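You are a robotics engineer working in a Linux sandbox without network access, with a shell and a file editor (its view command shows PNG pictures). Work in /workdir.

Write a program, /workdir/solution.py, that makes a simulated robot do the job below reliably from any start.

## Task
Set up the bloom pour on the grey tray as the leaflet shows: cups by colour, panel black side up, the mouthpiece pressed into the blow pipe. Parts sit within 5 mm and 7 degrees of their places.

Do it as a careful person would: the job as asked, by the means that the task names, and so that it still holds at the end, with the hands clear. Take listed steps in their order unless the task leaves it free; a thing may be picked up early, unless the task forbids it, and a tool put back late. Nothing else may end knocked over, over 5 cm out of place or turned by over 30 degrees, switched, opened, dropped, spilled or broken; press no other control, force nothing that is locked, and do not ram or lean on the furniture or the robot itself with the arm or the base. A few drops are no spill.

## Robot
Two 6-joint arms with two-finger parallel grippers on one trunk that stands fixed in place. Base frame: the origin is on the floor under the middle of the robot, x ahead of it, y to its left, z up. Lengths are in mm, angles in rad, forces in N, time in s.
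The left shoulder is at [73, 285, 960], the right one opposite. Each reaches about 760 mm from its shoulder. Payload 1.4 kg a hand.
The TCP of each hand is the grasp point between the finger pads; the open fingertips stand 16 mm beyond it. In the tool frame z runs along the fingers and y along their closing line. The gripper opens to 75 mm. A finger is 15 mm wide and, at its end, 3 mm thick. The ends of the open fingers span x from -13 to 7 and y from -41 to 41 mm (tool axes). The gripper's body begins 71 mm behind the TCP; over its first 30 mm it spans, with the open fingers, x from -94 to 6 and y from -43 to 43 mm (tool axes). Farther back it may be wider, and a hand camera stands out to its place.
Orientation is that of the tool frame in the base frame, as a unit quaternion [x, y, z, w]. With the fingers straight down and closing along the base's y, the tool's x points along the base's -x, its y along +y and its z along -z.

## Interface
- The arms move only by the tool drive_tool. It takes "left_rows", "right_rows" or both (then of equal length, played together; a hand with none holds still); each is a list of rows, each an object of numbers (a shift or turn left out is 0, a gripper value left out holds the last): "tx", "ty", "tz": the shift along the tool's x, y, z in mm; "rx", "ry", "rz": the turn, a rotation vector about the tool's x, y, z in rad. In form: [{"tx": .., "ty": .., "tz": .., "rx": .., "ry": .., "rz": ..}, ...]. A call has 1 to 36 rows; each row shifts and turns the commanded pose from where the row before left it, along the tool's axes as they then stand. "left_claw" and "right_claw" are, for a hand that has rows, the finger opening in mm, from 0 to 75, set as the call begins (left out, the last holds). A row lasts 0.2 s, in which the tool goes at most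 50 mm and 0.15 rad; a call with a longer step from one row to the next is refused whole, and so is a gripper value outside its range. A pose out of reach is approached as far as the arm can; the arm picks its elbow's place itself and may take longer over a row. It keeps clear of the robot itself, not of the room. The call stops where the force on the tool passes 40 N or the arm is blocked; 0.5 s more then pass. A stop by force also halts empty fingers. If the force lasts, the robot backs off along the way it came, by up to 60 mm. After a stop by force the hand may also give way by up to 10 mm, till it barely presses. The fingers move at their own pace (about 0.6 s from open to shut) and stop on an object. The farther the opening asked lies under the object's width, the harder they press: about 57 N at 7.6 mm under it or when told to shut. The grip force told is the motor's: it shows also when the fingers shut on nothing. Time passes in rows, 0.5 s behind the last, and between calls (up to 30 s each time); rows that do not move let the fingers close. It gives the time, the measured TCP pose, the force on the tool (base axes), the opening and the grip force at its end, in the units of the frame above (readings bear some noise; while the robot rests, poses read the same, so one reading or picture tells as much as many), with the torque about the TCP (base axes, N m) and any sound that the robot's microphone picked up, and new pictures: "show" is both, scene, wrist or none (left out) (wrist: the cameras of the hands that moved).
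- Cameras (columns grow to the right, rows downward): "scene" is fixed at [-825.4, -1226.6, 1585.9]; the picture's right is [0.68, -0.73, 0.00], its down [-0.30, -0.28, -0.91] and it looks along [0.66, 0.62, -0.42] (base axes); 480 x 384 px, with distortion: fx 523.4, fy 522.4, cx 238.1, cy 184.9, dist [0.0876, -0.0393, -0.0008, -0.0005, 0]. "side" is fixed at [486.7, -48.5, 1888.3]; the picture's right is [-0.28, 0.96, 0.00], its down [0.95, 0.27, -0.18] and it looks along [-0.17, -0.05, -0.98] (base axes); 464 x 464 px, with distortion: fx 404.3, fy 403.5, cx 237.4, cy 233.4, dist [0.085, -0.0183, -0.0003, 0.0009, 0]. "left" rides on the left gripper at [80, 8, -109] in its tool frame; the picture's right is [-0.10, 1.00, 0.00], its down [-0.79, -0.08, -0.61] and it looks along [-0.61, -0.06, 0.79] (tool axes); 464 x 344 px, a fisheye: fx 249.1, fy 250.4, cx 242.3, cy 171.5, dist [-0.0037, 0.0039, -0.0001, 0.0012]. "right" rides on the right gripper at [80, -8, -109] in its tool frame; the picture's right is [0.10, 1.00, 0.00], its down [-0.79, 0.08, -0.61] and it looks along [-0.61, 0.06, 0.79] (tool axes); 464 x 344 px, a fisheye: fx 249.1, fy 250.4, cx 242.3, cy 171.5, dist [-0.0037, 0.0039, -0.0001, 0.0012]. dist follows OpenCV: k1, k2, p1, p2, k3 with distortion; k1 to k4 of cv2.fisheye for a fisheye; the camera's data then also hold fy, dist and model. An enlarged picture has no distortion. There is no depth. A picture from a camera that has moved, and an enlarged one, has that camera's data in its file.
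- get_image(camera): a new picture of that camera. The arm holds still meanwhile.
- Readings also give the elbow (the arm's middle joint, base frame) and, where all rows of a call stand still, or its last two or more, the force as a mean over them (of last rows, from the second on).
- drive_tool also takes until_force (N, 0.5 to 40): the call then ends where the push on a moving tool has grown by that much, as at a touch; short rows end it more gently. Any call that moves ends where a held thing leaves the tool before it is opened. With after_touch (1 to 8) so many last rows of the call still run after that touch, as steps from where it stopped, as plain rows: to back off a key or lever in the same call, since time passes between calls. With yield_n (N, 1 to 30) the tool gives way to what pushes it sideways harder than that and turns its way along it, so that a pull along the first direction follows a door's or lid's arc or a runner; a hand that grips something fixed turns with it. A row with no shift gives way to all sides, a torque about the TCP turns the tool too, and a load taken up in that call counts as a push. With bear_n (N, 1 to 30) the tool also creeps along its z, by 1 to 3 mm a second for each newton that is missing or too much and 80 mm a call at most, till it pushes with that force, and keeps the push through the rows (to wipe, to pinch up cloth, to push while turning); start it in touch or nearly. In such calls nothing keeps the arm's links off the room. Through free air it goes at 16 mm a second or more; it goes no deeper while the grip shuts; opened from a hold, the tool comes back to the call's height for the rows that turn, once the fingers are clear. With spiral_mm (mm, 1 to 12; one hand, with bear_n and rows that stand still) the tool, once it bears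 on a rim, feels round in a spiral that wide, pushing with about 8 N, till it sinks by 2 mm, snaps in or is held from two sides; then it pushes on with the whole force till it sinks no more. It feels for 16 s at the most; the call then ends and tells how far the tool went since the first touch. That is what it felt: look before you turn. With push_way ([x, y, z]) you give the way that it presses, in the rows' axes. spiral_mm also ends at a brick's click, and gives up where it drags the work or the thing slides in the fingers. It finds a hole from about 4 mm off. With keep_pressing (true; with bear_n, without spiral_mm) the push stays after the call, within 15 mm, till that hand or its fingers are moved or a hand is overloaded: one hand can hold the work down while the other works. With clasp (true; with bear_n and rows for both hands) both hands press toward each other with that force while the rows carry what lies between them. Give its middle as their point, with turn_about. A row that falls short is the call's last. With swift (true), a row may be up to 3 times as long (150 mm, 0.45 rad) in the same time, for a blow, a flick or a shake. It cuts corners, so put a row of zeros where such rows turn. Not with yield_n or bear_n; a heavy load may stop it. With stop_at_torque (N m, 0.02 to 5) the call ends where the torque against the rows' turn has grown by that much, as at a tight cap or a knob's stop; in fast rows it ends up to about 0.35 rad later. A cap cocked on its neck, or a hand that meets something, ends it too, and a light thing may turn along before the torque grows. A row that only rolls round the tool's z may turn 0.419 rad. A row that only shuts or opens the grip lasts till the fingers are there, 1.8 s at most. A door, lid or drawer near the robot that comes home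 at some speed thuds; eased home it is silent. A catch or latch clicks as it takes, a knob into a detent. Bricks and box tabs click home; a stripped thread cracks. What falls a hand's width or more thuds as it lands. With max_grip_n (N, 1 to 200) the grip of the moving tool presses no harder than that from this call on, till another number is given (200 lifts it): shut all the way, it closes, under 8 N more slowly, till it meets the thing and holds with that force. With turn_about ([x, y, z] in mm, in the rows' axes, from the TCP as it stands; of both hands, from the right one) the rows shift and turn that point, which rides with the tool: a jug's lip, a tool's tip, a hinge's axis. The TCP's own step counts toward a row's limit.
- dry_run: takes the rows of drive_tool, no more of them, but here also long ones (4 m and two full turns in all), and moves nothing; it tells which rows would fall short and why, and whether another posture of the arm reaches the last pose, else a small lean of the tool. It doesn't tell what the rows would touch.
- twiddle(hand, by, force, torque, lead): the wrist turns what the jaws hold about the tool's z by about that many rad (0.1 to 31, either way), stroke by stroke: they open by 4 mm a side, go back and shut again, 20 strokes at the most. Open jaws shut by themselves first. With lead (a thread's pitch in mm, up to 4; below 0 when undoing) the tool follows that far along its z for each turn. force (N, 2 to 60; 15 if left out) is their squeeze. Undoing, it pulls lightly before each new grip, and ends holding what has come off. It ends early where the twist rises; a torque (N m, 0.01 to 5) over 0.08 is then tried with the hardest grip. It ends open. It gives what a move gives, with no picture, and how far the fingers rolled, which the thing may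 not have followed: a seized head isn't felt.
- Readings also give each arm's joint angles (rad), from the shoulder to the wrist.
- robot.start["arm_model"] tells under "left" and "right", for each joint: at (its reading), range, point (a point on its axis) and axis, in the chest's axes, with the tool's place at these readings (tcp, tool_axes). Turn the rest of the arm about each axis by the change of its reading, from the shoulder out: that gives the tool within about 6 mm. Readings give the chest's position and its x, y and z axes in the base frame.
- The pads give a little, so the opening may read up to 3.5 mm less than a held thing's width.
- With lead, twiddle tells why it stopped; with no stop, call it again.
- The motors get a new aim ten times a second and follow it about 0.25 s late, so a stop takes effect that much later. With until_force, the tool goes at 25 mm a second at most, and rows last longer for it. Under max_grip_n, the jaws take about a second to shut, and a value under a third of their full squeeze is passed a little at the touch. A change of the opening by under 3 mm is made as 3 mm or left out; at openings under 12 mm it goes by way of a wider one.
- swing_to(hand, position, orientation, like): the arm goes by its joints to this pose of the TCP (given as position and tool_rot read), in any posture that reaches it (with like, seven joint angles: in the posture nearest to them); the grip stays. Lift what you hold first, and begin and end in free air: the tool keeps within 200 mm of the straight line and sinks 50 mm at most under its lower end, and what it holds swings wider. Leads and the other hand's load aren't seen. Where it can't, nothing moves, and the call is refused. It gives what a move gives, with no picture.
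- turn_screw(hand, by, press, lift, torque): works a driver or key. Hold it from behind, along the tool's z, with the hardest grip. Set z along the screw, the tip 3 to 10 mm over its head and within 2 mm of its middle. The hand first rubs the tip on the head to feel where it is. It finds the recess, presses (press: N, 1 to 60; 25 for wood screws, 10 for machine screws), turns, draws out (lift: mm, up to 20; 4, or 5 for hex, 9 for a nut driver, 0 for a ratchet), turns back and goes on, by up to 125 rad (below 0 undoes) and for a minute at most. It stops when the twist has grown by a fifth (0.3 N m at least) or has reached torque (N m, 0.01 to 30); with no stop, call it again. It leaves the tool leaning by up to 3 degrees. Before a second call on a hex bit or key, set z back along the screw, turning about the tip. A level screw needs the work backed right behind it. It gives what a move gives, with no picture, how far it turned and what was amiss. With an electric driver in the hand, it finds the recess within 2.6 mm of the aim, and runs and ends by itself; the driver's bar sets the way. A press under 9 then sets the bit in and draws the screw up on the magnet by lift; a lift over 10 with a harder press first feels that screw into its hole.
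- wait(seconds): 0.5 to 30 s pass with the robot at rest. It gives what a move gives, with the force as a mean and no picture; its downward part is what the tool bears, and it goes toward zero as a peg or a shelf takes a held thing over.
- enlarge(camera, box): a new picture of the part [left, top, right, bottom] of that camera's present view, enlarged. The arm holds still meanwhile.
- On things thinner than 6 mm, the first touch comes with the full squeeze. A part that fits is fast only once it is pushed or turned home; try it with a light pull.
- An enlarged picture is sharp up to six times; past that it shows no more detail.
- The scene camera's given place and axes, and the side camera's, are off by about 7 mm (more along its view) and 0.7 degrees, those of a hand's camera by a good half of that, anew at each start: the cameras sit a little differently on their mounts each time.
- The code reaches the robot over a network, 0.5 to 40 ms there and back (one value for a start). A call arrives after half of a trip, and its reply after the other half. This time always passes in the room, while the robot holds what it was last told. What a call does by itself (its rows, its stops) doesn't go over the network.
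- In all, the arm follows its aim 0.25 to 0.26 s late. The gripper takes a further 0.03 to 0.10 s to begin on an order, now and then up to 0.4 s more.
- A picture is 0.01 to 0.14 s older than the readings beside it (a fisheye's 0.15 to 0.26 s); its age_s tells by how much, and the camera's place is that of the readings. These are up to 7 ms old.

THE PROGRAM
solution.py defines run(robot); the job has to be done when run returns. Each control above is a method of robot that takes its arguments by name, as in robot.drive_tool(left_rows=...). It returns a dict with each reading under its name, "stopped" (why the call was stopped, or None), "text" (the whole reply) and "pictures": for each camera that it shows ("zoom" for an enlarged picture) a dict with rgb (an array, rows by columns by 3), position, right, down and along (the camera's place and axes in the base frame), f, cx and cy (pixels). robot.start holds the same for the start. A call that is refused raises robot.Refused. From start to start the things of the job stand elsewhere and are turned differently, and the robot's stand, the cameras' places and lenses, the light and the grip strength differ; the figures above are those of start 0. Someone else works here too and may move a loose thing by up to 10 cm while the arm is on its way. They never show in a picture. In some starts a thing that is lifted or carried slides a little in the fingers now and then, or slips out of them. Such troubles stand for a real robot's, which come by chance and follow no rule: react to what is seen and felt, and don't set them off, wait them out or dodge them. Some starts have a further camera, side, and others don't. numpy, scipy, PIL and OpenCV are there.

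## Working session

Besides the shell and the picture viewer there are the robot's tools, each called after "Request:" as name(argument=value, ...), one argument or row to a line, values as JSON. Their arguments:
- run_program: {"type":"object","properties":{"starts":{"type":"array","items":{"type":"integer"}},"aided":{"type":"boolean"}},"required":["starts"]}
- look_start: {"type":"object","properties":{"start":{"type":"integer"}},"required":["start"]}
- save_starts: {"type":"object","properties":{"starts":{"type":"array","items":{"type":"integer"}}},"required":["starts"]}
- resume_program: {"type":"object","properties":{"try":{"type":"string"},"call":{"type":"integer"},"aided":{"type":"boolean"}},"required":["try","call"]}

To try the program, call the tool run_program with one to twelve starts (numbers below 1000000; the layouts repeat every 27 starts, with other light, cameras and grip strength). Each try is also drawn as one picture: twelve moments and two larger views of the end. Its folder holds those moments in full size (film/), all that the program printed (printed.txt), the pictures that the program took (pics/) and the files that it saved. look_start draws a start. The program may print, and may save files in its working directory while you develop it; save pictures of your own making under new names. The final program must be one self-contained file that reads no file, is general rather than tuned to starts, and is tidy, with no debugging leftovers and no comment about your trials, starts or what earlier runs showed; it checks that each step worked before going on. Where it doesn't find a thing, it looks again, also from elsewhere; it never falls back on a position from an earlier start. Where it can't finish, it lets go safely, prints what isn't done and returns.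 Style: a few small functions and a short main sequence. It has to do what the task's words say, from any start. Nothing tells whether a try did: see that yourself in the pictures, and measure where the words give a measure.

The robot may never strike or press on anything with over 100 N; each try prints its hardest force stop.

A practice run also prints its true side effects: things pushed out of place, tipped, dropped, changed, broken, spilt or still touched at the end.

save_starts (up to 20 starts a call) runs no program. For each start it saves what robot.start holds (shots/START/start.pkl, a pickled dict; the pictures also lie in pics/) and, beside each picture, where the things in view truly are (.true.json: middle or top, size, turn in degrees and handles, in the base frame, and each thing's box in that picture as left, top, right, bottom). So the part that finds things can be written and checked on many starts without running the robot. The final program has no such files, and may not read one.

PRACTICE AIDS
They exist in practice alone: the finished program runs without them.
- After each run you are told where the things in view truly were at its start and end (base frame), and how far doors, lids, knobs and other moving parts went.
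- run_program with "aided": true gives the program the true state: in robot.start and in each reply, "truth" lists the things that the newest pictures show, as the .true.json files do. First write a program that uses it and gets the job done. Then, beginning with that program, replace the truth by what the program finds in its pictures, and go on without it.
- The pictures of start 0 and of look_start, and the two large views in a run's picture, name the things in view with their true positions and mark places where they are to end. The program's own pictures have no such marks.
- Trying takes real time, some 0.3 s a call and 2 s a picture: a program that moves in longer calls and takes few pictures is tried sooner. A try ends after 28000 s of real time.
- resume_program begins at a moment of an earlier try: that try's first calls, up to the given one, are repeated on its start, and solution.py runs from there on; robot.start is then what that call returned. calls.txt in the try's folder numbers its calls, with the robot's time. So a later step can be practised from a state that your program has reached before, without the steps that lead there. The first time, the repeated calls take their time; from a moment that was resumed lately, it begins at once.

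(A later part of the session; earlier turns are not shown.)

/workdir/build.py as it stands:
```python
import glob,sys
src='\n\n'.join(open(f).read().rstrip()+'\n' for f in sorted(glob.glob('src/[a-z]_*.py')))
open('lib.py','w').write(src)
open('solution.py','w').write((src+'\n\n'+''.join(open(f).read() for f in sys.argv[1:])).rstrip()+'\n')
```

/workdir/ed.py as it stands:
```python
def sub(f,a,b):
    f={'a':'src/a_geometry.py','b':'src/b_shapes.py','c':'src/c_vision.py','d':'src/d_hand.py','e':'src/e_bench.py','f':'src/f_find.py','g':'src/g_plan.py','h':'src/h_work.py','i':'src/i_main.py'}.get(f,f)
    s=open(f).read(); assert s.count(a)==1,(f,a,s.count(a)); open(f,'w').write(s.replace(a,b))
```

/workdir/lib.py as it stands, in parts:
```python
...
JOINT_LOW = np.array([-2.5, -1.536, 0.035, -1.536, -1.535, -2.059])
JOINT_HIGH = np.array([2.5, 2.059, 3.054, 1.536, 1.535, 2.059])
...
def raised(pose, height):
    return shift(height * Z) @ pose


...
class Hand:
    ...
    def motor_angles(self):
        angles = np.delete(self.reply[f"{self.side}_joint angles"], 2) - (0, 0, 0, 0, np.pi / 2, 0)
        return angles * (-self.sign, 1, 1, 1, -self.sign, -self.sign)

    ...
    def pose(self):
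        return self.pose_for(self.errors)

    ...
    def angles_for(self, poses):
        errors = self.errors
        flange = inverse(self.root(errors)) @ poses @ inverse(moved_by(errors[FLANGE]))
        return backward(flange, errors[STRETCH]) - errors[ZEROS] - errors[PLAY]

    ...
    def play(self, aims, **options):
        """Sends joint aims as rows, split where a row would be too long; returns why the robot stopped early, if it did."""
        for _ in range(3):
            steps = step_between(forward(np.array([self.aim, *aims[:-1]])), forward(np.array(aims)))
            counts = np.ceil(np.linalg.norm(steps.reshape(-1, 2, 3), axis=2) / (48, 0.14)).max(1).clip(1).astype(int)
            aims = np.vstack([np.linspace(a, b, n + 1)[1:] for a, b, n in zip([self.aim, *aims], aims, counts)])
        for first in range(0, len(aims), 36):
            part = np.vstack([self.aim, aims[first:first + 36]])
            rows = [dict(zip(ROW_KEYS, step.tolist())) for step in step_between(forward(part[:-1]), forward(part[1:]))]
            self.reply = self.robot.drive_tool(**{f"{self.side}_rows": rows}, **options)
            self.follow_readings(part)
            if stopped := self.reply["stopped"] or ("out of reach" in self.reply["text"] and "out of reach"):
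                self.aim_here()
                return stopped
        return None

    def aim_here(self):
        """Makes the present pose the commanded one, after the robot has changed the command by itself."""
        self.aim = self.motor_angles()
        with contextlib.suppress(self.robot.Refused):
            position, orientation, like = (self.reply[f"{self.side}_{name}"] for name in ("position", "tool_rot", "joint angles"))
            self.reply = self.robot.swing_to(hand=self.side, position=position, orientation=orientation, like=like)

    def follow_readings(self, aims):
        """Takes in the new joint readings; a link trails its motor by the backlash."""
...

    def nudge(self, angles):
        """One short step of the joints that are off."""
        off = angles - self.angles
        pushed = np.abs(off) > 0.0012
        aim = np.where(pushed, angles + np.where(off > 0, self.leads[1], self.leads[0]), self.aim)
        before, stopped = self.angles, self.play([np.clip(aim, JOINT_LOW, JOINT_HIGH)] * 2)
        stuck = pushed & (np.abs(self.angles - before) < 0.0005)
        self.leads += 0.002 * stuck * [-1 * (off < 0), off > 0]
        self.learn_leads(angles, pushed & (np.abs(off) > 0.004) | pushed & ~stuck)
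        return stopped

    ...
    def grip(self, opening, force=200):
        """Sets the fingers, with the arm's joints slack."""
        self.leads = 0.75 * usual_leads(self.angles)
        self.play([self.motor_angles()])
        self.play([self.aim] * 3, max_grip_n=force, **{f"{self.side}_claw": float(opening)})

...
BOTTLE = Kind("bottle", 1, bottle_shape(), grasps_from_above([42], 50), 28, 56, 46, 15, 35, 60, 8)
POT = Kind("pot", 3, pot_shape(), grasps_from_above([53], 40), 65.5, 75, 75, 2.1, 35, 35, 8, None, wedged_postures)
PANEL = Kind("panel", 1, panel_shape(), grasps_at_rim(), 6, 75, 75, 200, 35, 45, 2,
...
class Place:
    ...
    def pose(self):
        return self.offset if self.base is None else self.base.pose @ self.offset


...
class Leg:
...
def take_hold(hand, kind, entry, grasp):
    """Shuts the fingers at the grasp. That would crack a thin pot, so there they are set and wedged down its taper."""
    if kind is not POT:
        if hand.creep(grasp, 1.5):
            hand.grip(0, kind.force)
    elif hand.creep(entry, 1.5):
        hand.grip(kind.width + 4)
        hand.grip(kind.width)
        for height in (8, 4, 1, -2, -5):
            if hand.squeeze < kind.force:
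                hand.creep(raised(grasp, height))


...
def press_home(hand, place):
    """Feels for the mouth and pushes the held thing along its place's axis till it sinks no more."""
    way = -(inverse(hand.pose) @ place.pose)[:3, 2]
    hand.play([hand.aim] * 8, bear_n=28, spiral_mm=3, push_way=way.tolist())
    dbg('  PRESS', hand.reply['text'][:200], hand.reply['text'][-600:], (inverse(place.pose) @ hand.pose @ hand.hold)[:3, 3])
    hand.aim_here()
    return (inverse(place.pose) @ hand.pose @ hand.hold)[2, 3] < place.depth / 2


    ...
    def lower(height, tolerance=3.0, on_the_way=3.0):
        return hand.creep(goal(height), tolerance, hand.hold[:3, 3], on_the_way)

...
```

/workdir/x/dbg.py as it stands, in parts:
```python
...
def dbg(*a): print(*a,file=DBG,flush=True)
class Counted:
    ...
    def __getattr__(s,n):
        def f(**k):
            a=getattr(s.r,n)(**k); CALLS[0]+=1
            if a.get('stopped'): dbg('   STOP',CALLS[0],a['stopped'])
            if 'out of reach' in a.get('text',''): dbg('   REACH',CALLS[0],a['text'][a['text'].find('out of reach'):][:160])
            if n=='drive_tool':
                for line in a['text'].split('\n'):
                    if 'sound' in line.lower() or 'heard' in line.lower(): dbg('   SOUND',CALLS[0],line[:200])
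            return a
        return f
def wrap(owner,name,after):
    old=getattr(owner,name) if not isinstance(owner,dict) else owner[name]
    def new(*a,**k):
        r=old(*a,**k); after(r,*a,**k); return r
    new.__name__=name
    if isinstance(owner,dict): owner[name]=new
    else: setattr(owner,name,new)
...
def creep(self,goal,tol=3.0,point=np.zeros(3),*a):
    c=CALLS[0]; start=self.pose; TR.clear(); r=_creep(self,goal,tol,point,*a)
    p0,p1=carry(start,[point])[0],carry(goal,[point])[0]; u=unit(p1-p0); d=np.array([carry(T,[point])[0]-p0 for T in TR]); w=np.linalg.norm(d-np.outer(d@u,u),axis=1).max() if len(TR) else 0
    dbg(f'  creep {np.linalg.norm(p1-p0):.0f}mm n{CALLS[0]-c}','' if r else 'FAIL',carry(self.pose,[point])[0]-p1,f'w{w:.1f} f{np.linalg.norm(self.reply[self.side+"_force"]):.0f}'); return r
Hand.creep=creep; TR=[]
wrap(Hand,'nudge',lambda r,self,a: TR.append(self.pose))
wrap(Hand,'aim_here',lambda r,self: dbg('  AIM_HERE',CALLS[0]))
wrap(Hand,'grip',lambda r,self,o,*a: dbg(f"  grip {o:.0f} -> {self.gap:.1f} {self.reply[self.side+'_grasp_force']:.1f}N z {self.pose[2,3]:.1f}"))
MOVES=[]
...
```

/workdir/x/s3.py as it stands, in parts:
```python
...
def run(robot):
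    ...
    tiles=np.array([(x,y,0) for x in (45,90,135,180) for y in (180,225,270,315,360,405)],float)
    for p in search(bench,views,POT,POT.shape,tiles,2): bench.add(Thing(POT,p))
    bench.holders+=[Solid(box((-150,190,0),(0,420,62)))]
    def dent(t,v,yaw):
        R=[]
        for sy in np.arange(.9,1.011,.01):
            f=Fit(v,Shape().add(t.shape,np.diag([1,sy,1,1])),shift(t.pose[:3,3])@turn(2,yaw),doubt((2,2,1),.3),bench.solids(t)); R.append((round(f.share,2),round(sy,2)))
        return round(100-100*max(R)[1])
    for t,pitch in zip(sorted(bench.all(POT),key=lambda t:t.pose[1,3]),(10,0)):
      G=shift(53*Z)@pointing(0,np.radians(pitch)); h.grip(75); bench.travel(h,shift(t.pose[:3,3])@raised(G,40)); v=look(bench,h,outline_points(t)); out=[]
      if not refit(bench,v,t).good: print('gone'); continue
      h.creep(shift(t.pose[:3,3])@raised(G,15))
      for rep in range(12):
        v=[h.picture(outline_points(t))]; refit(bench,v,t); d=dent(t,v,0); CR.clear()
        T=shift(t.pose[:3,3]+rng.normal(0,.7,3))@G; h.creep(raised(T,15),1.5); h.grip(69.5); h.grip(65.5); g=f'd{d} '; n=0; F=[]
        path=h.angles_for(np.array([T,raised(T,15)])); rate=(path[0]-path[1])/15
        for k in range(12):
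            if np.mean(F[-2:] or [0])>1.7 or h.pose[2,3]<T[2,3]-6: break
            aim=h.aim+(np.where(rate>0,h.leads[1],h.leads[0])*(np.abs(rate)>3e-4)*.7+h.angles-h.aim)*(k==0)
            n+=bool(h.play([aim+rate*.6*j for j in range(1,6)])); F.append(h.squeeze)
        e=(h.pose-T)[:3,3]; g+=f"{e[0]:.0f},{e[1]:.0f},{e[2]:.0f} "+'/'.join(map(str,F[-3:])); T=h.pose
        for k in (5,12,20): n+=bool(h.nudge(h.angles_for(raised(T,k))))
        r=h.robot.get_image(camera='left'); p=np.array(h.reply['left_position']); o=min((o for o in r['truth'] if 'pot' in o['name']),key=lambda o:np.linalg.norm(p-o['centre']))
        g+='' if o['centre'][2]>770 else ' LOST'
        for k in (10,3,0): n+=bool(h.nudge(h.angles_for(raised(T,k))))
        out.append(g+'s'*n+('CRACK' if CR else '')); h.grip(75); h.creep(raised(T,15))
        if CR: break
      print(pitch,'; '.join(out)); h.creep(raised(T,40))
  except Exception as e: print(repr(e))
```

Request:
run_program(
  starts=[3,9],
  aided=true,
)

```text
start 3: the program ran to its end; ended at 588 s after 538 calls; force stops 0; side effects: none; picture: runs/035_start3/film.png
truly, at the start (base frame, mm): stand pot middle [492.0, 237.0, 759.0], turned -130.0 degrees; stand pot middle [492.0, 362.0, 759.0], turned 180.0 degrees; primed oval panel middle [317.0, 302.0, 787.0], turned -90.0 degrees; mixing stick middle [533.0, -195.0, 794.0], turned 0.0 degrees; lidded black paint cup middle [342.0, -308.0, 754.0], turned -90.0 degrees; lidded white paint cup middle [272.0, -411.0, 754.0], turned -5.0 degrees; stand pot middle [437.0, -300.0, 759.0], turned -80.0 degrees; lidded pink paint cup middle [267.0, -308.0, 754.0], turned -90.0 degrees; mixing stick middle [533.0, -318.0, 794.0], turned 0.0 degrees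; mixing stick middle [533.0, -236.0, 794.0], turned 0.0 degrees; lidded yellow paint cup middle [267.0, -228.0, 754.0], turned -90.0 degrees; mixing stick middle [533.0, -359.0, 794.0], turned 0.0 degrees; lidded purple paint cup middle [342.0, -228.0, 754.0], turned -90.0 degrees; activator bottle middle [339.0, -405.0, 771.0], turned 118.0 degrees; short blow pipe middle [427.0, -395.0, 802.0], turned 180.0 degrees; mixing stick middle [533.0, -277.0, 794.0], turned 0.0 degrees
truly, at the end (base frame, mm): stand pot middle [500.0, 226.0, 759.0], turned -134.0 degrees; stand pot middle [492.0, 362.0, 759.0], turned 180.0 degrees; primed oval panel middle [317.0, 302.0, 787.0], turned -90.0 degrees; mixing stick middle [533.0, -195.0, 794.0], turned 0.0 degrees; lidded black paint cup middle [342.0, -308.0, 754.0], turned -90.0 degrees; lidded white paint cup middle [272.0, -411.0, 754.0], turned -5.0 degrees; stand pot middle [437.0, -300.0, 759.0], turned -80.0 degrees; lidded pink paint cup middle [267.0, -308.0, 754.0], turned -90.0 degrees; mixing stick middle [533.0, -318.0, 794.0], turned 0.0 degrees; mixing stick middle [533.0, -236.0, 794.0], turned 0.0 degrees; lidded yellow paint cup middle [267.0, -228.0, 754.0], turned -90.0 degrees; mixing stick middle [533.0, -359.0, 794.0], turned 0.0 degrees; lidded purple paint cup middle [342.0, -228.0, 754.0], turned -90.0 degrees; activator bottle middle [339.0, -405.0, 771.0], turned 118.0 degrees; short blow pipe middle [427.0, -395.0, 802.0], turned 180.0 degrees; mixing stick middle [533.0, -277.0, 794.0], turned 0.0 degrees
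10 d0 4,-2,2 0.9/1.7/2.2; d0 7,0,-3 1.6/1.7/2.2; d0 7,-1,-3 0.8/2.1/2.3; d0 8,-1,-5 1.5/1.9/2.7; d0 18,-3,-9 0.0/0.0/0.1 LOST; d0 41,-4,-8 0.1/0.1/0.1 LOST; d0 29,-6,-9 0.1/0.1/0.1 LOST; d0 57,-12,-7 0.0/0.0/0.0 LOST; d0 67,-18,-7 0.1/0.1/0.0 LOST; d1 87,-34,-6 0.0/0.1/0.0 LOST; d1 123,-62,-8 0.0/0.0/0.0 LOST; d-1 163,-107,25 0.1/0.1/0.1 LOSTs
NoWay('the left arm finds no free way')

start 9: the program ran to its end; ended at 1075 s after 1136 calls; force stops 0; side effects: none; picture: runs/035_start9/film.png
truly, at the start (base frame, mm): stand pot middle [541.0, 294.0, 759.0], turned -89.0 degrees; stand pot middle [492.0, 412.0, 759.0], turned 180.0 degrees; primed oval panel middle [317.0, 352.0, 787.0], turned -90.0 degrees; mixing stick middle [533.0, -145.0, 794.0], turned 0.0 degrees; lidded black paint cup middle [342.0, -258.0, 754.0], turned -90.0 degrees; lidded white paint cup middle [267.0, -338.0, 754.0], turned -90.0 degrees; stand pot middle [437.0, -250.0, 759.0], turned -80.0 degrees; lidded pink paint cup middle [267.0, -258.0, 754.0], turned -90.0 degrees; mixing stick middle [533.0, -268.0, 794.0], turned 0.0 degrees; mixing stick middle [533.0, -186.0, 794.0], turned 0.0 degrees; lidded yellow paint cup middle [267.0, -178.0, 754.0], turned -90.0 degrees; mixing stick middle [533.0, -309.0, 794.0], turned 0.0 degrees; lidded purple paint cup middle [342.0, -178.0, 754.0], turned -90.0 degrees; activator bottle middle [334.0, -327.0, 771.0], turned -96.0 degrees; short blow pipe middle [427.0, -345.0, 802.0], turned 180.0 degrees; mixing stick middle [533.0, -227.0, 794.0], turned 0.0 degrees
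truly, at the end (base frame, mm): stand pot middle [530.0, 318.0, 759.0], turned -93.0 degrees; stand pot middle [504.0, 432.0, 759.0], turned -178.0 degrees; primed oval panel middle [317.0, 352.0, 787.0], turned -90.0 degrees; mixing stick middle [534.0, -145.0, 794.0], turned 0.0 degrees; lidded black paint cup middle [342.0, -258.0, 754.0], turned -90.0 degrees; lidded white paint cup middle [267.0, -338.0, 754.0], turned -90.0 degrees; stand pot middle [437.0, -250.0, 759.0], turned -80.0 degrees; lidded pink paint cup middle [267.0, -258.0, 754.0], turned -90.0 degrees; mixing stick middle [534.0, -268.0, 794.0], turned 0.0 degrees; mixing stick middle [534.0, -186.0, 794.0], turned 0.0 degrees; lidded yellow paint cup middle [267.0, -178.0, 754.0], turned -90.0 degrees; mixing stick middle [534.0, -309.0, 794.0], turned 0.0 degrees; lidded purple paint cup middle [342.0, -178.0, 754.0], turned -90.0 degrees; activator bottle middle [334.0, -327.0, 771.0], turned -96.0 degrees; short blow pipe middle [427.0, -345.0, 802.0], turned 180.0 degrees; mixing stick middle [534.0, -227.0, 794.0], turned 0.0 degrees
10 d0 2,1,4 1.0/1.5/2.3; d0 1,0,2 1.2/2.0/1.8; d0 -3,1,0 1.7/1.7/1.9; d0 -7,-0,0 1.5/1.8/1.8; d0 -7,0,2 1.2/2.8; d0 -16,2,-7 1.0/1.4/1.2; d0 -19,1,-8 0.0/0.1/0.3 LOST; d0 -19,3,-6 0.7; d0 -24,1,-10 0.0 LOST; d-1 -23,3,-11 0.7 LOST; d0 -27,2,-7 0.0 LOST; d0 -30,4,-14 0.2 LOST
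0 d0 -18,2,-8 0.0 LOST; d0 -26,5,-8 0.1 LOST; d0 -23,1,-7  LOST; d0 -38,-2,-13  LOST; d0 -20,3,-7 0.0/0.2 LOST; d0 -27,3,-10  LOST; d0 -28,3,-9 0.0 LOST; d0 -54,-0,-18  LOST; d0 -32,2,-7  LOST; d0 -22,-0,-6  LOST; d0 -30,-0,-17 0.1 LOST; d0 -54,-0,-31  LOST
```

```bash
cd /workdir && cat > x/g2.py <<'E'
def run(robot):
    def pos(r): return np.array(r['left_position'])
    def back():
        robot.drive_tool(left_rows=[{'tz':-20},{'tx':20},{'ty':20},{'rx':.1},{'rx':-.1,'ry':.1},{'ry':-.1,'ty':-20},{'tx':-20},{'tz':20},{},{}]); r=robot.drive_tool(left_rows=[{}]); return np.r_[pos(r),np.array(r['left_tool_rot'])*114.6]
    p=back()
    for key,d,n in (('tz',.2,30),('tz',.6,30),('tz',1.2,20),('tx',.6,30),('ry',.0004,30),('ry',.002,30)):
        robot.drive_tool(left_rows=[{key:d}]*n); robot.drive_tool(left_rows=[{key:-d*n}]); q=back(); print(key,d,q-p); p=q
    for k in range(6): robot.drive_tool(left_rows=[{'tz':.6}]*5)
    robot.drive_tool(left_rows=[{'tz':-18}]); q=back(); print('calls',q-p); p=q
    for k in range(6): robot.drive_tool(left_rows=[{}]*3,left_claw=69.5-4*(k%2),max_grip_n=200)
    q=back(); print('claw',q-p); p=q
E
python build.py x/dbg.py x/g2.py; grep -E "creep|AIM|REACH" runs/035_start3/dbg.txt | sed -n 3,24p | cut -c1-90
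```

```text
  creep 14mm n3  [-1.1  0.1 -2.3] w1.6 f4
  creep 1mm n1  [0.9 0.3 2.2] w2.0 f8
  creep 14mm n5  [ 2.5 -0.9  0.8] w4.2 f3
  creep 7mm n3  [ 0.  -0.4  0.1] w0.9 f8
  creep 14mm n5  [ 2.6 -0.4  3.9] w3.0 f4
  creep 10mm n7  [-0.   0.3  1.3] w2.2 f8
  creep 14mm n5  [-0.3 -0.5 -1.1] w2.1 f4
  creep 5mm n6  [-0.5 -0.2 -0.4] w2.8 f6
  creep 16mm n9 FAIL [ 8.8 -1.8  2.7] w7.8 f7
  creep 29mm n8 FAIL [26.  -1.3 -2.5] w4.9 f6
  creep 13mm n12 FAIL [-1.  -0.4 -5.6] w9.3 f4
  creep 44mm n23 FAIL [11.5 -1.9  2.4] w8.2 f6
  creep 21mm n8 FAIL [14.9 -4.4 -5.1] w6.9 f3
  creep 48mm n9 FAIL [ 36.   -5.8 -11.6] w8.4 f4
  creep 15mm n13  [ 1.4 -2.4 -0.8] w14.2 f5
  creep 60mm n16 FAIL [ 50.4 -12.4   0.6] w6.0 f6
  creep 17mm n8  [-0.6 -2.7  0.5] w3.2 f5
  creep 71mm n7 FAIL [ 68.4 -21.3  -3.3] w3.6 f6
  creep 18mm n7 FAIL [13.9 -7.6 -6.2] w7.1 f4
  creep 111mm n14 FAIL [104.7 -42.   -2.7] w13.5 f9
  creep 13mm n7 FAIL [ 13.1 -11.4   7.8] w7.8 f4
  creep 154mm n7 FAIL [142.  -75.7  10.9] w11.3 f7
```

Request:
run_program(
  starts=[3],
)

```text
start 3: the program ran to its end; ended at 88 s after 43 calls; force stops 0; side effects: none; picture: runs/036_start3/film.png
truly, at the start (base frame, mm): stand pot middle [492.0, 237.0, 759.0], turned -130.0 degrees; stand pot middle [492.0, 362.0, 759.0], turned 180.0 degrees; primed oval panel middle [317.0, 302.0, 787.0], turned -90.0 degrees; mixing stick middle [533.0, -195.0, 794.0], turned 0.0 degrees; lidded black paint cup middle [342.0, -308.0, 754.0], turned -90.0 degrees; lidded white paint cup middle [272.0, -411.0, 754.0], turned -5.0 degrees; stand pot middle [437.0, -300.0, 759.0], turned -80.0 degrees; lidded pink paint cup middle [267.0, -308.0, 754.0], turned -90.0 degrees; mixing stick middle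 [533.0, -318.0, 794.0], turned 0.0 degrees; mixing stick middle [533.0, -236.0, 794.0], turned 0.0 degrees; lidded yellow paint cup middle [267.0, -228.0, 754.0], turned -90.0 degrees; mixing stick middle [533.0, -359.0, 794.0], turned 0.0 degrees; lidded purple paint cup middle [342.0, -228.0, 754.0], turned -90.0 degrees; activator bottle middle [339.0, -405.0, 771.0], turned 118.0 degrees; short blow pipe middle [427.0, -395.0, 802.0], turned 180.0 degrees; mixing stick middle [533.0, -277.0, 794.0], turned 0.0 degrees
truly, at the end (base frame, mm): stand pot middle [492.0, 237.0, 759.0], turned -130.0 degrees; stand pot middle [492.0, 362.0, 759.0], turned 180.0 degrees; primed oval panel middle [317.0, 302.0, 787.0], turned -90.0 degrees; mixing stick middle [533.0, -195.0, 794.0], turned 0.0 degrees; lidded black paint cup middle [342.0, -308.0, 754.0], turned -90.0 degrees; lidded white paint cup middle [272.0, -411.0, 754.0], turned -5.0 degrees; stand pot middle [437.0, -300.0, 759.0], turned -80.0 degrees; lidded pink paint cup middle [267.0, -308.0, 754.0], turned -90.0 degrees; mixing stick middle [533.0, -318.0, 794.0], turned 0.0 degrees; mixing stick middle [533.0, -236.0, 794.0], turned 0.0 degrees; lidded yellow paint cup middle [267.0, -228.0, 754.0], turned -90.0 degrees; mixing stick middle [533.0, -359.0, 794.0], turned 0.0 degrees; lidded purple paint cup middle [342.0, -228.0, 754.0], turned -90.0 degrees; activator bottle middle [339.0, -405.0, 771.0], turned 118.0 degrees; short blow pipe middle [427.0, -395.0, 802.0], turned 180.0 degrees; mixing stick middle [533.0, -277.0, 794.0], turned 0.0 degrees
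tz 0.2 [0.1 0.7 1.  0.3 0.  0.  0. ]
tz 0.6 [ 0.1 -2.5 -1.2  0.3  0.  -0.1  0. ]
tz 1.2 [-0.2  0.8  1.5  0.1  0.   0.   0.1]
tx 0.6 [-0.3  0.9 -2.5  0.5  0.  -0.1 -0.1]
ry 0.0004 [-0.4 -1.1  2.6  0.3  0.   0.   0.5]
ry 0.002 [-0.1 -0.1 -0.5  0.2 -0.1  0.   0. ]
calls [-1.6  1.3  0.1  0.2  0.   0.   0. ]
claw [ 1.2 -1.2 -0.5  0.5  0.   0.1  0. ]
```

```bash
cd /workdir && python - <<'E'
from ed import sub
sub('d','''                self.aim_here()
                return stopped
''','''                self.aim = self.motor_angles()
                self.slacken()
                return stopped
''')
sub('d','''    def aim_here(self):
        """Makes the present pose the commanded one, after the robot has changed the command by itself."""
        self.aim = self.motor_angles()
        with contextlib.suppress(self.robot.Refused):
            position, orientation, like = (self.reply[f"{self.side}_{name}"] for name in ("position", "tool_rot", "joint angles"))
            self.reply = self.robot.swing_to(hand=self.side, position=position, orientation=orientation, like=like)
''','''    def slacken(self):
        """Makes the present pose the commanded one, whatever the robot has made of the command."""
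        position, orientation, like = (self.reply[f"{self.side}_{name}"] for name in ("position", "tool_rot", "joint angles"))
        with contextlib.suppress(self.robot.Refused):
            angles = self.motor_angles()
            self.reply = self.robot.swing_to(hand=self.side, position=position, orientation=orientation, like=like)
            self.follow_readings(angles[None])
''')
sub('d','''        self.play([self.motor_angles()])
''','''        self.slacken()
''')
sub('d','''    def nudge(self, angles):
        """One short step of the joints that are off."""''','''    def nudge(self, angles, rows=1):
        """One short step of the joints that are off, spread over so many rows."""''')
sub('d','''        aim = np.where(pushed, angles + np.where(off > 0, self.leads[1], self.leads[0]), self.aim)
        before, stopped = self.angles, self.play([np.clip(aim, JOINT_LOW, JOINT_HIGH)] * 2)
''','''        aim = np.where(pushed, angles + np.where(off > 0, self.leads[1], self.leads[0]), self.aim).clip(JOINT_LOW, JOINT_HIGH)
        before, stopped = self.angles, self.play([*np.linspace(self.aim, aim, rows + 1)[1:], aim])
''')
sub('h','''    hand.aim_here()
''','''    hand.aim = hand.motor_angles()
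    hand.slacken()
''')
sub('h','''        for height in (8, 4, 1, -2, -5):
            if hand.squeeze < kind.force:
                hand.creep(raised(grasp, height))
''','''        for _ in range(16):
            height = hand.pose[2, 3] - grasp[2, 3]
            if hand.squeeze >= kind.force or height < -6:
                break
            hand.nudge(hand.angles_for(raised(grasp, height - 2.2)), rows=6)
        hand.slacken()
''')
sub('e','65.5, 75, 75, 2.1,','65.5, 75, 75, 1.9,')
sub('x/dbg.py',"wrap(Hand,'aim_here',lambda r,self: dbg('  AIM_HERE',CALLS[0]))\n","")
sub('x/dbg.py',"""            if n=='drive_tool':
                for line in a['text'].split('\\n'):
                    if 'sound' in line.lower() or 'heard' in line.lower(): dbg('   SOUND',CALLS[0],line[:200])
""","""            if n in('drive_tool','swing_to'):
                for line in a['text'].split('\\n'):
                    if line and not line.startswith(('left_','right_','time_s','chest','stopped')) and 'out of reach' not in line: dbg('   TEXT',CALLS[0],line[:250])
""")
sub('x/dbg.py',"""            a=getattr(s.r,n)(**k); CALLS[0]+=1
""","""            try: a=getattr(s.r,n)(**k); CALLS[0]+=1
            except s.Refused as e: CALLS[0]+=1; dbg('   REFUSED',CALLS[0],n,str(e)[:200]); raise
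""")
s=open('x/s3.py').read()
a=s.index("; h.creep(raised(T,15),1.5); h.grip(69.5)"); b=s.index("        e=(h.pose-T)")
s=s[:a]+"; take_hold(h,POT,raised(T,15),T); g=f'd{d} '; n=0; F=[h.squeeze]\n"+s[b:]
s=s.replace("(10,0)):","(20,0)):")
open('x/s3.py','w').write(s)
E
python build.py x/dbg.py x/s3.py
```

```text
(no output)
```

Request:
run_program(
  starts=[3,9],
  aided=true,
)

```text
start 3: the program ran to its end; ended at 53 s after 36 calls; force stops 0; side effects: none; picture: runs/037_start3/film.png
truly, at the start (base frame, mm): stand pot middle [492.0, 237.0, 759.0], turned -130.0 degrees; stand pot middle [492.0, 362.0, 759.0], turned 180.0 degrees; primed oval panel middle [317.0, 302.0, 787.0], turned -90.0 degrees; mixing stick middle [533.0, -195.0, 794.0], turned 0.0 degrees; lidded black paint cup middle [342.0, -308.0, 754.0], turned -90.0 degrees; lidded white paint cup middle [272.0, -411.0, 754.0], turned -5.0 degrees; stand pot middle [437.0, -300.0, 759.0], turned -80.0 degrees; lidded pink paint cup middle [267.0, -308.0, 754.0], turned -90.0 degrees; mixing stick middle [533.0, -318.0, 794.0], turned 0.0 degrees; mixing stick middle [533.0, -236.0, 794.0], turned 0.0 degrees; lidded yellow paint cup middle [267.0, -228.0, 754.0], turned -90.0 degrees; mixing stick middle [533.0, -359.0, 794.0], turned 0.0 degrees; lidded purple paint cup middle [342.0, -228.0, 754.0], turned -90.0 degrees; activator bottle middle [339.0, -405.0, 771.0], turned 118.0 degrees; short blow pipe middle [427.0, -395.0, 802.0], turned 180.0 degrees; mixing stick middle [533.0, -277.0, 794.0], turned 0.0 degrees
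truly, at the end (base frame, mm): stand pot middle [492.0, 237.0, 759.0], turned -130.0 degrees; stand pot middle [492.0, 362.0, 759.0], turned 180.0 degrees; primed oval panel middle [317.0, 302.0, 787.0], turned -90.0 degrees; mixing stick middle [533.0, -195.0, 794.0], turned 0.0 degrees; lidded black paint cup middle [342.0, -308.0, 754.0], turned -90.0 degrees; lidded white paint cup middle [272.0, -411.0, 754.0], turned -5.0 degrees; stand pot middle [437.0, -300.0, 759.0], turned -80.0 degrees; lidded pink paint cup middle [267.0, -308.0, 754.0], turned -90.0 degrees; mixing stick middle [533.0, -318.0, 794.0], turned 0.0 degrees; mixing stick middle [533.0, -236.0, 794.0], turned 0.0 degrees; lidded yellow paint cup middle [267.0, -228.0, 754.0], turned -90.0 degrees; mixing stick middle [533.0, -359.0, 794.0], turned 0.0 degrees; lidded purple paint cup middle [342.0, -228.0, 754.0], turned -90.0 degrees; activator bottle middle [339.0, -405.0, 771.0], turned 118.0 degrees; short blow pipe middle [427.0, -395.0, 802.0], turned 180.0 degrees; mixing stick middle [533.0, -277.0, 794.0], turned 0.0 degrees
TypeError("<lambda>() got an unexpected keyword argument 'rows'")

start 9: the program ran to its end; ended at 57 s after 36 calls; force stops 0; side effects: none; picture: runs/037_start9/film.png
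truly, at the start (base frame, mm): stand pot middle [541.0, 294.0, 759.0], turned -89.0 degrees; stand pot middle [492.0, 412.0, 759.0], turned 180.0 degrees; primed oval panel middle [317.0, 352.0, 787.0], turned -90.0 degrees; mixing stick middle [533.0, -145.0, 794.0], turned 0.0 degrees; lidded black paint cup middle [342.0, -258.0, 754.0], turned -90.0 degrees; lidded white paint cup middle [267.0, -338.0, 754.0], turned -90.0 degrees; stand pot middle [437.0, -250.0, 759.0], turned -80.0 degrees; lidded pink paint cup middle [267.0, -258.0, 754.0], turned -90.0 degrees; mixing stick middle [533.0, -268.0, 794.0], turned 0.0 degrees; mixing stick middle [533.0, -186.0, 794.0], turned 0.0 degrees; lidded yellow paint cup middle [267.0, -178.0, 754.0], turned -90.0 degrees; mixing stick middle [533.0, -309.0, 794.0], turned 0.0 degrees; lidded purple paint cup middle [342.0, -178.0, 754.0], turned -90.0 degrees; activator bottle middle [334.0, -327.0, 771.0], turned -96.0 degrees; short blow pipe middle [427.0, -345.0, 802.0], turned 180.0 degrees; mixing stick middle [533.0, -227.0, 794.0], turned 0.0 degrees
truly, at the end (base frame, mm): stand pot middle [541.0, 294.0, 759.0], turned -89.0 degrees; stand pot middle [492.0, 412.0, 759.0], turned 180.0 degrees; primed oval panel middle [317.0, 352.0, 787.0], turned -90.0 degrees; mixing stick middle [533.0, -145.0, 794.0], turned 0.0 degrees; lidded black paint cup middle [342.0, -258.0, 754.0], turned -90.0 degrees; lidded white paint cup middle [267.0, -338.0, 754.0], turned -90.0 degrees; stand pot middle [437.0, -250.0, 759.0], turned -80.0 degrees; lidded pink paint cup middle [267.0, -258.0, 754.0], turned -90.0 degrees; mixing stick middle [533.0, -268.0, 794.0], turned 0.0 degrees; mixing stick middle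 [533.0, -186.0, 794.0], turned 0.0 degrees; lidded yellow paint cup middle [267.0, -178.0, 754.0], turned -90.0 degrees; mixing stick middle [533.0, -309.0, 794.0], turned 0.0 degrees; lidded purple paint cup middle [342.0, -178.0, 754.0], turned -90.0 degrees; activator bottle middle [334.0, -327.0, 771.0], turned -96.0 degrees; short blow pipe middle [427.0, -345.0, 802.0], turned 180.0 degrees; mixing stick middle [533.0, -227.0, 794.0], turned 0.0 degrees
TypeError("<lambda>() got an unexpected keyword argument 'rows'")
```

```bash
cd /workdir && sed -i "s/wrap(Hand,'nudge',lambda r,self,a: /wrap(Hand,'nudge',lambda r,self,*a,**k: /" x/dbg.py && python build.py x/dbg.py x/s3.py; python -m pyflakes lib.py 2>&1 | head -5
```

```text
python3.13: No module named pyflakes
```

Request:
run_program(
  starts=[3,9],
  aided=true,
)

```text
start 3: the program ran to its end; ended at 1213 s after 930 calls; force stops 0; side effects: none; picture: runs/038_start3/film.png
truly, at the start (base frame, mm): stand pot middle [492.0, 237.0, 759.0], turned -130.0 degrees; stand pot middle [492.0, 362.0, 759.0], turned 180.0 degrees; primed oval panel middle [317.0, 302.0, 787.0], turned -90.0 degrees; mixing stick middle [533.0, -195.0, 794.0], turned 0.0 degrees; lidded black paint cup middle [342.0, -308.0, 754.0], turned -90.0 degrees; lidded white paint cup middle [272.0, -411.0, 754.0], turned -5.0 degrees; stand pot middle [437.0, -300.0, 759.0], turned -80.0 degrees; lidded pink paint cup middle [267.0, -308.0, 754.0], turned -90.0 degrees; mixing stick middle [533.0, -318.0, 794.0], turned 0.0 degrees; mixing stick middle [533.0, -236.0, 794.0], turned 0.0 degrees; lidded yellow paint cup middle [267.0, -228.0, 754.0], turned -90.0 degrees; mixing stick middle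 [533.0, -359.0, 794.0], turned 0.0 degrees; lidded purple paint cup middle [342.0, -228.0, 754.0], turned -90.0 degrees; activator bottle middle [339.0, -405.0, 771.0], turned 118.0 degrees; short blow pipe middle [427.0, -395.0, 802.0], turned 180.0 degrees; mixing stick middle [533.0, -277.0, 794.0], turned 0.0 degrees
truly, at the end (base frame, mm): stand pot middle [509.0, 235.0, 759.0], turned -134.0 degrees; stand pot middle [502.0, 367.0, 759.0], turned -178.0 degrees; primed oval panel middle [317.0, 302.0, 787.0], turned -90.0 degrees; mixing stick middle [534.0, -195.0, 794.0], turned 0.0 degrees; lidded black paint cup middle [342.0, -308.0, 754.0], turned -90.0 degrees; lidded white paint cup middle [272.0, -411.0, 754.0], turned -5.0 degrees; stand pot middle [437.0, -300.0, 759.0], turned -80.0 degrees; lidded pink paint cup middle [267.0, -308.0, 754.0], turned -90.0 degrees; mixing stick middle [534.0, -318.0, 794.0], turned 0.0 degrees; mixing stick middle [534.0, -236.0, 794.0], turned 0.0 degrees; lidded yellow paint cup middle [267.0, -228.0, 754.0], turned -90.0 degrees; mixing stick middle [534.0, -359.0, 794.0], turned 0.0 degrees; lidded purple paint cup middle [342.0, -228.0, 754.0], turned -90.0 degrees; activator bottle middle [339.0, -405.0, 771.0], turned 118.0 degrees; short blow pipe middle [427.0, -395.0, 802.0], turned 180.0 degrees; mixing stick middle [534.0, -277.0, 794.0], turned 0.0 degrees
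20 d0 2,0,-3 1.7; d0 2,-0,-3 1.3; d0 1,-1,-2 2.0; d0 0,-0,-1 1.3; d0 2,0,-1 0.7; d0 0,-0,-2 1.5; d0 1,0,-2 1.3; d0 1,-1,-2 1.1; d0 -0,0,-2 1.3; d0 1,-0,-3 1.5; d0 0,-0,-2 1.1; d0 1,-1,-1 1.3
0 d0 -1,-0,4 1.0; d0 0,1,-3 2.7; d0 -1,0,1 1.8; d0 -0,0,-1 2.4; d0 0,-0,-0 1.7; d0 1,0,0 1.7; d0 1,-0,1 0.8; d0 0,-0,2 2.4; d0 -0,0,-0 2.0; d0 0,0,2 2.0; d0 0,0,2 2.0; d0 0,-0,2 1.6

start 9: the program ran to its end; ended at 1157 s after 900 calls; force stops 0; side effects: none; picture: runs/038_start9/film.png
truly, at the start (base frame, mm): stand pot middle [541.0, 294.0, 759.0], turned -89.0 degrees; stand pot middle [492.0, 412.0, 759.0], turned 180.0 degrees; primed oval panel middle [317.0, 352.0, 787.0], turned -90.0 degrees; mixing stick middle [533.0, -145.0, 794.0], turned 0.0 degrees; lidded black paint cup middle [342.0, -258.0, 754.0], turned -90.0 degrees; lidded white paint cup middle [267.0, -338.0, 754.0], turned -90.0 degrees; stand pot middle [437.0, -250.0, 759.0], turned -80.0 degrees; lidded pink paint cup middle [267.0, -258.0, 754.0], turned -90.0 degrees; mixing stick middle [533.0, -268.0, 794.0], turned 0.0 degrees; mixing stick middle [533.0, -186.0, 794.0], turned 0.0 degrees; lidded yellow paint cup middle [267.0, -178.0, 754.0], turned -90.0 degrees; mixing stick middle [533.0, -309.0, 794.0], turned 0.0 degrees; lidded purple paint cup middle [342.0, -178.0, 754.0], turned -90.0 degrees; activator bottle middle [334.0, -327.0, 771.0], turned -96.0 degrees; short blow pipe middle [427.0, -345.0, 802.0], turned 180.0 degrees; mixing stick middle [533.0, -227.0, 794.0], turned 0.0 degrees
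truly, at the end (base frame, mm): stand pot middle [551.0, 293.0, 759.0], turned -78.0 degrees; stand pot middle [498.0, 417.0, 759.0], turned -178.0 degrees; primed oval panel middle [317.0, 352.0, 787.0], turned -90.0 degrees; mixing stick middle [534.0, -145.0, 794.0], turned 0.0 degrees; lidded black paint cup middle [342.0, -258.0, 754.0], turned -90.0 degrees; lidded white paint cup middle [267.0, -338.0, 754.0], turned -90.0 degrees; stand pot middle [437.0, -250.0, 759.0], turned -80.0 degrees; lidded pink paint cup middle [267.0, -258.0, 754.0], turned -90.0 degrees; mixing stick middle [534.0, -268.0, 794.0], turned 0.0 degrees; mixing stick middle [534.0, -186.0, 794.0], turned 0.0 degrees; lidded yellow paint cup middle [267.0, -178.0, 754.0], turned -90.0 degrees; mixing stick middle [534.0, -309.0, 794.0], turned 0.0 degrees; lidded purple paint cup middle [342.0, -178.0, 754.0], turned -90.0 degrees; activator bottle middle [334.0, -327.0, 771.0], turned -96.0 degrees; short blow pipe middle [427.0, -345.0, 802.0], turned 180.0 degrees; mixing stick middle [534.0, -227.0, 794.0], turned 0.0 degrees
20 d0 1,-0,5 2.3; d0 1,-1,-5 1.2; d0 1,-0,5 1.1; d0 2,0,2 2.4; d0 -0,0,4 1.4; d0 2,0,1 1.6; d0 2,-0,-0 1.8; d0 1,-1,-2 1.4; d0 2,0,-2 1.5; d-1 1,-0,-3 1.3; d0 2,-0,-2 1.4; d0 2,-0,-4 1.8
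0 d0 0,0,2 1.6; d0 -1,-1,4 1.3; d0 1,0,1 1.8; d0 -2,-0,-1 1.6; d0 1,0,1 1.0; d0 0,0,3 1.5; d0 0,-0,1 1.9; d0 0,-0,2 2.1; d0 -0,0,3 1.8; d0 -0,-0,1 1.8; d0 -0,1,-0 1.3; d0 -1,-1,-0 2.0
```

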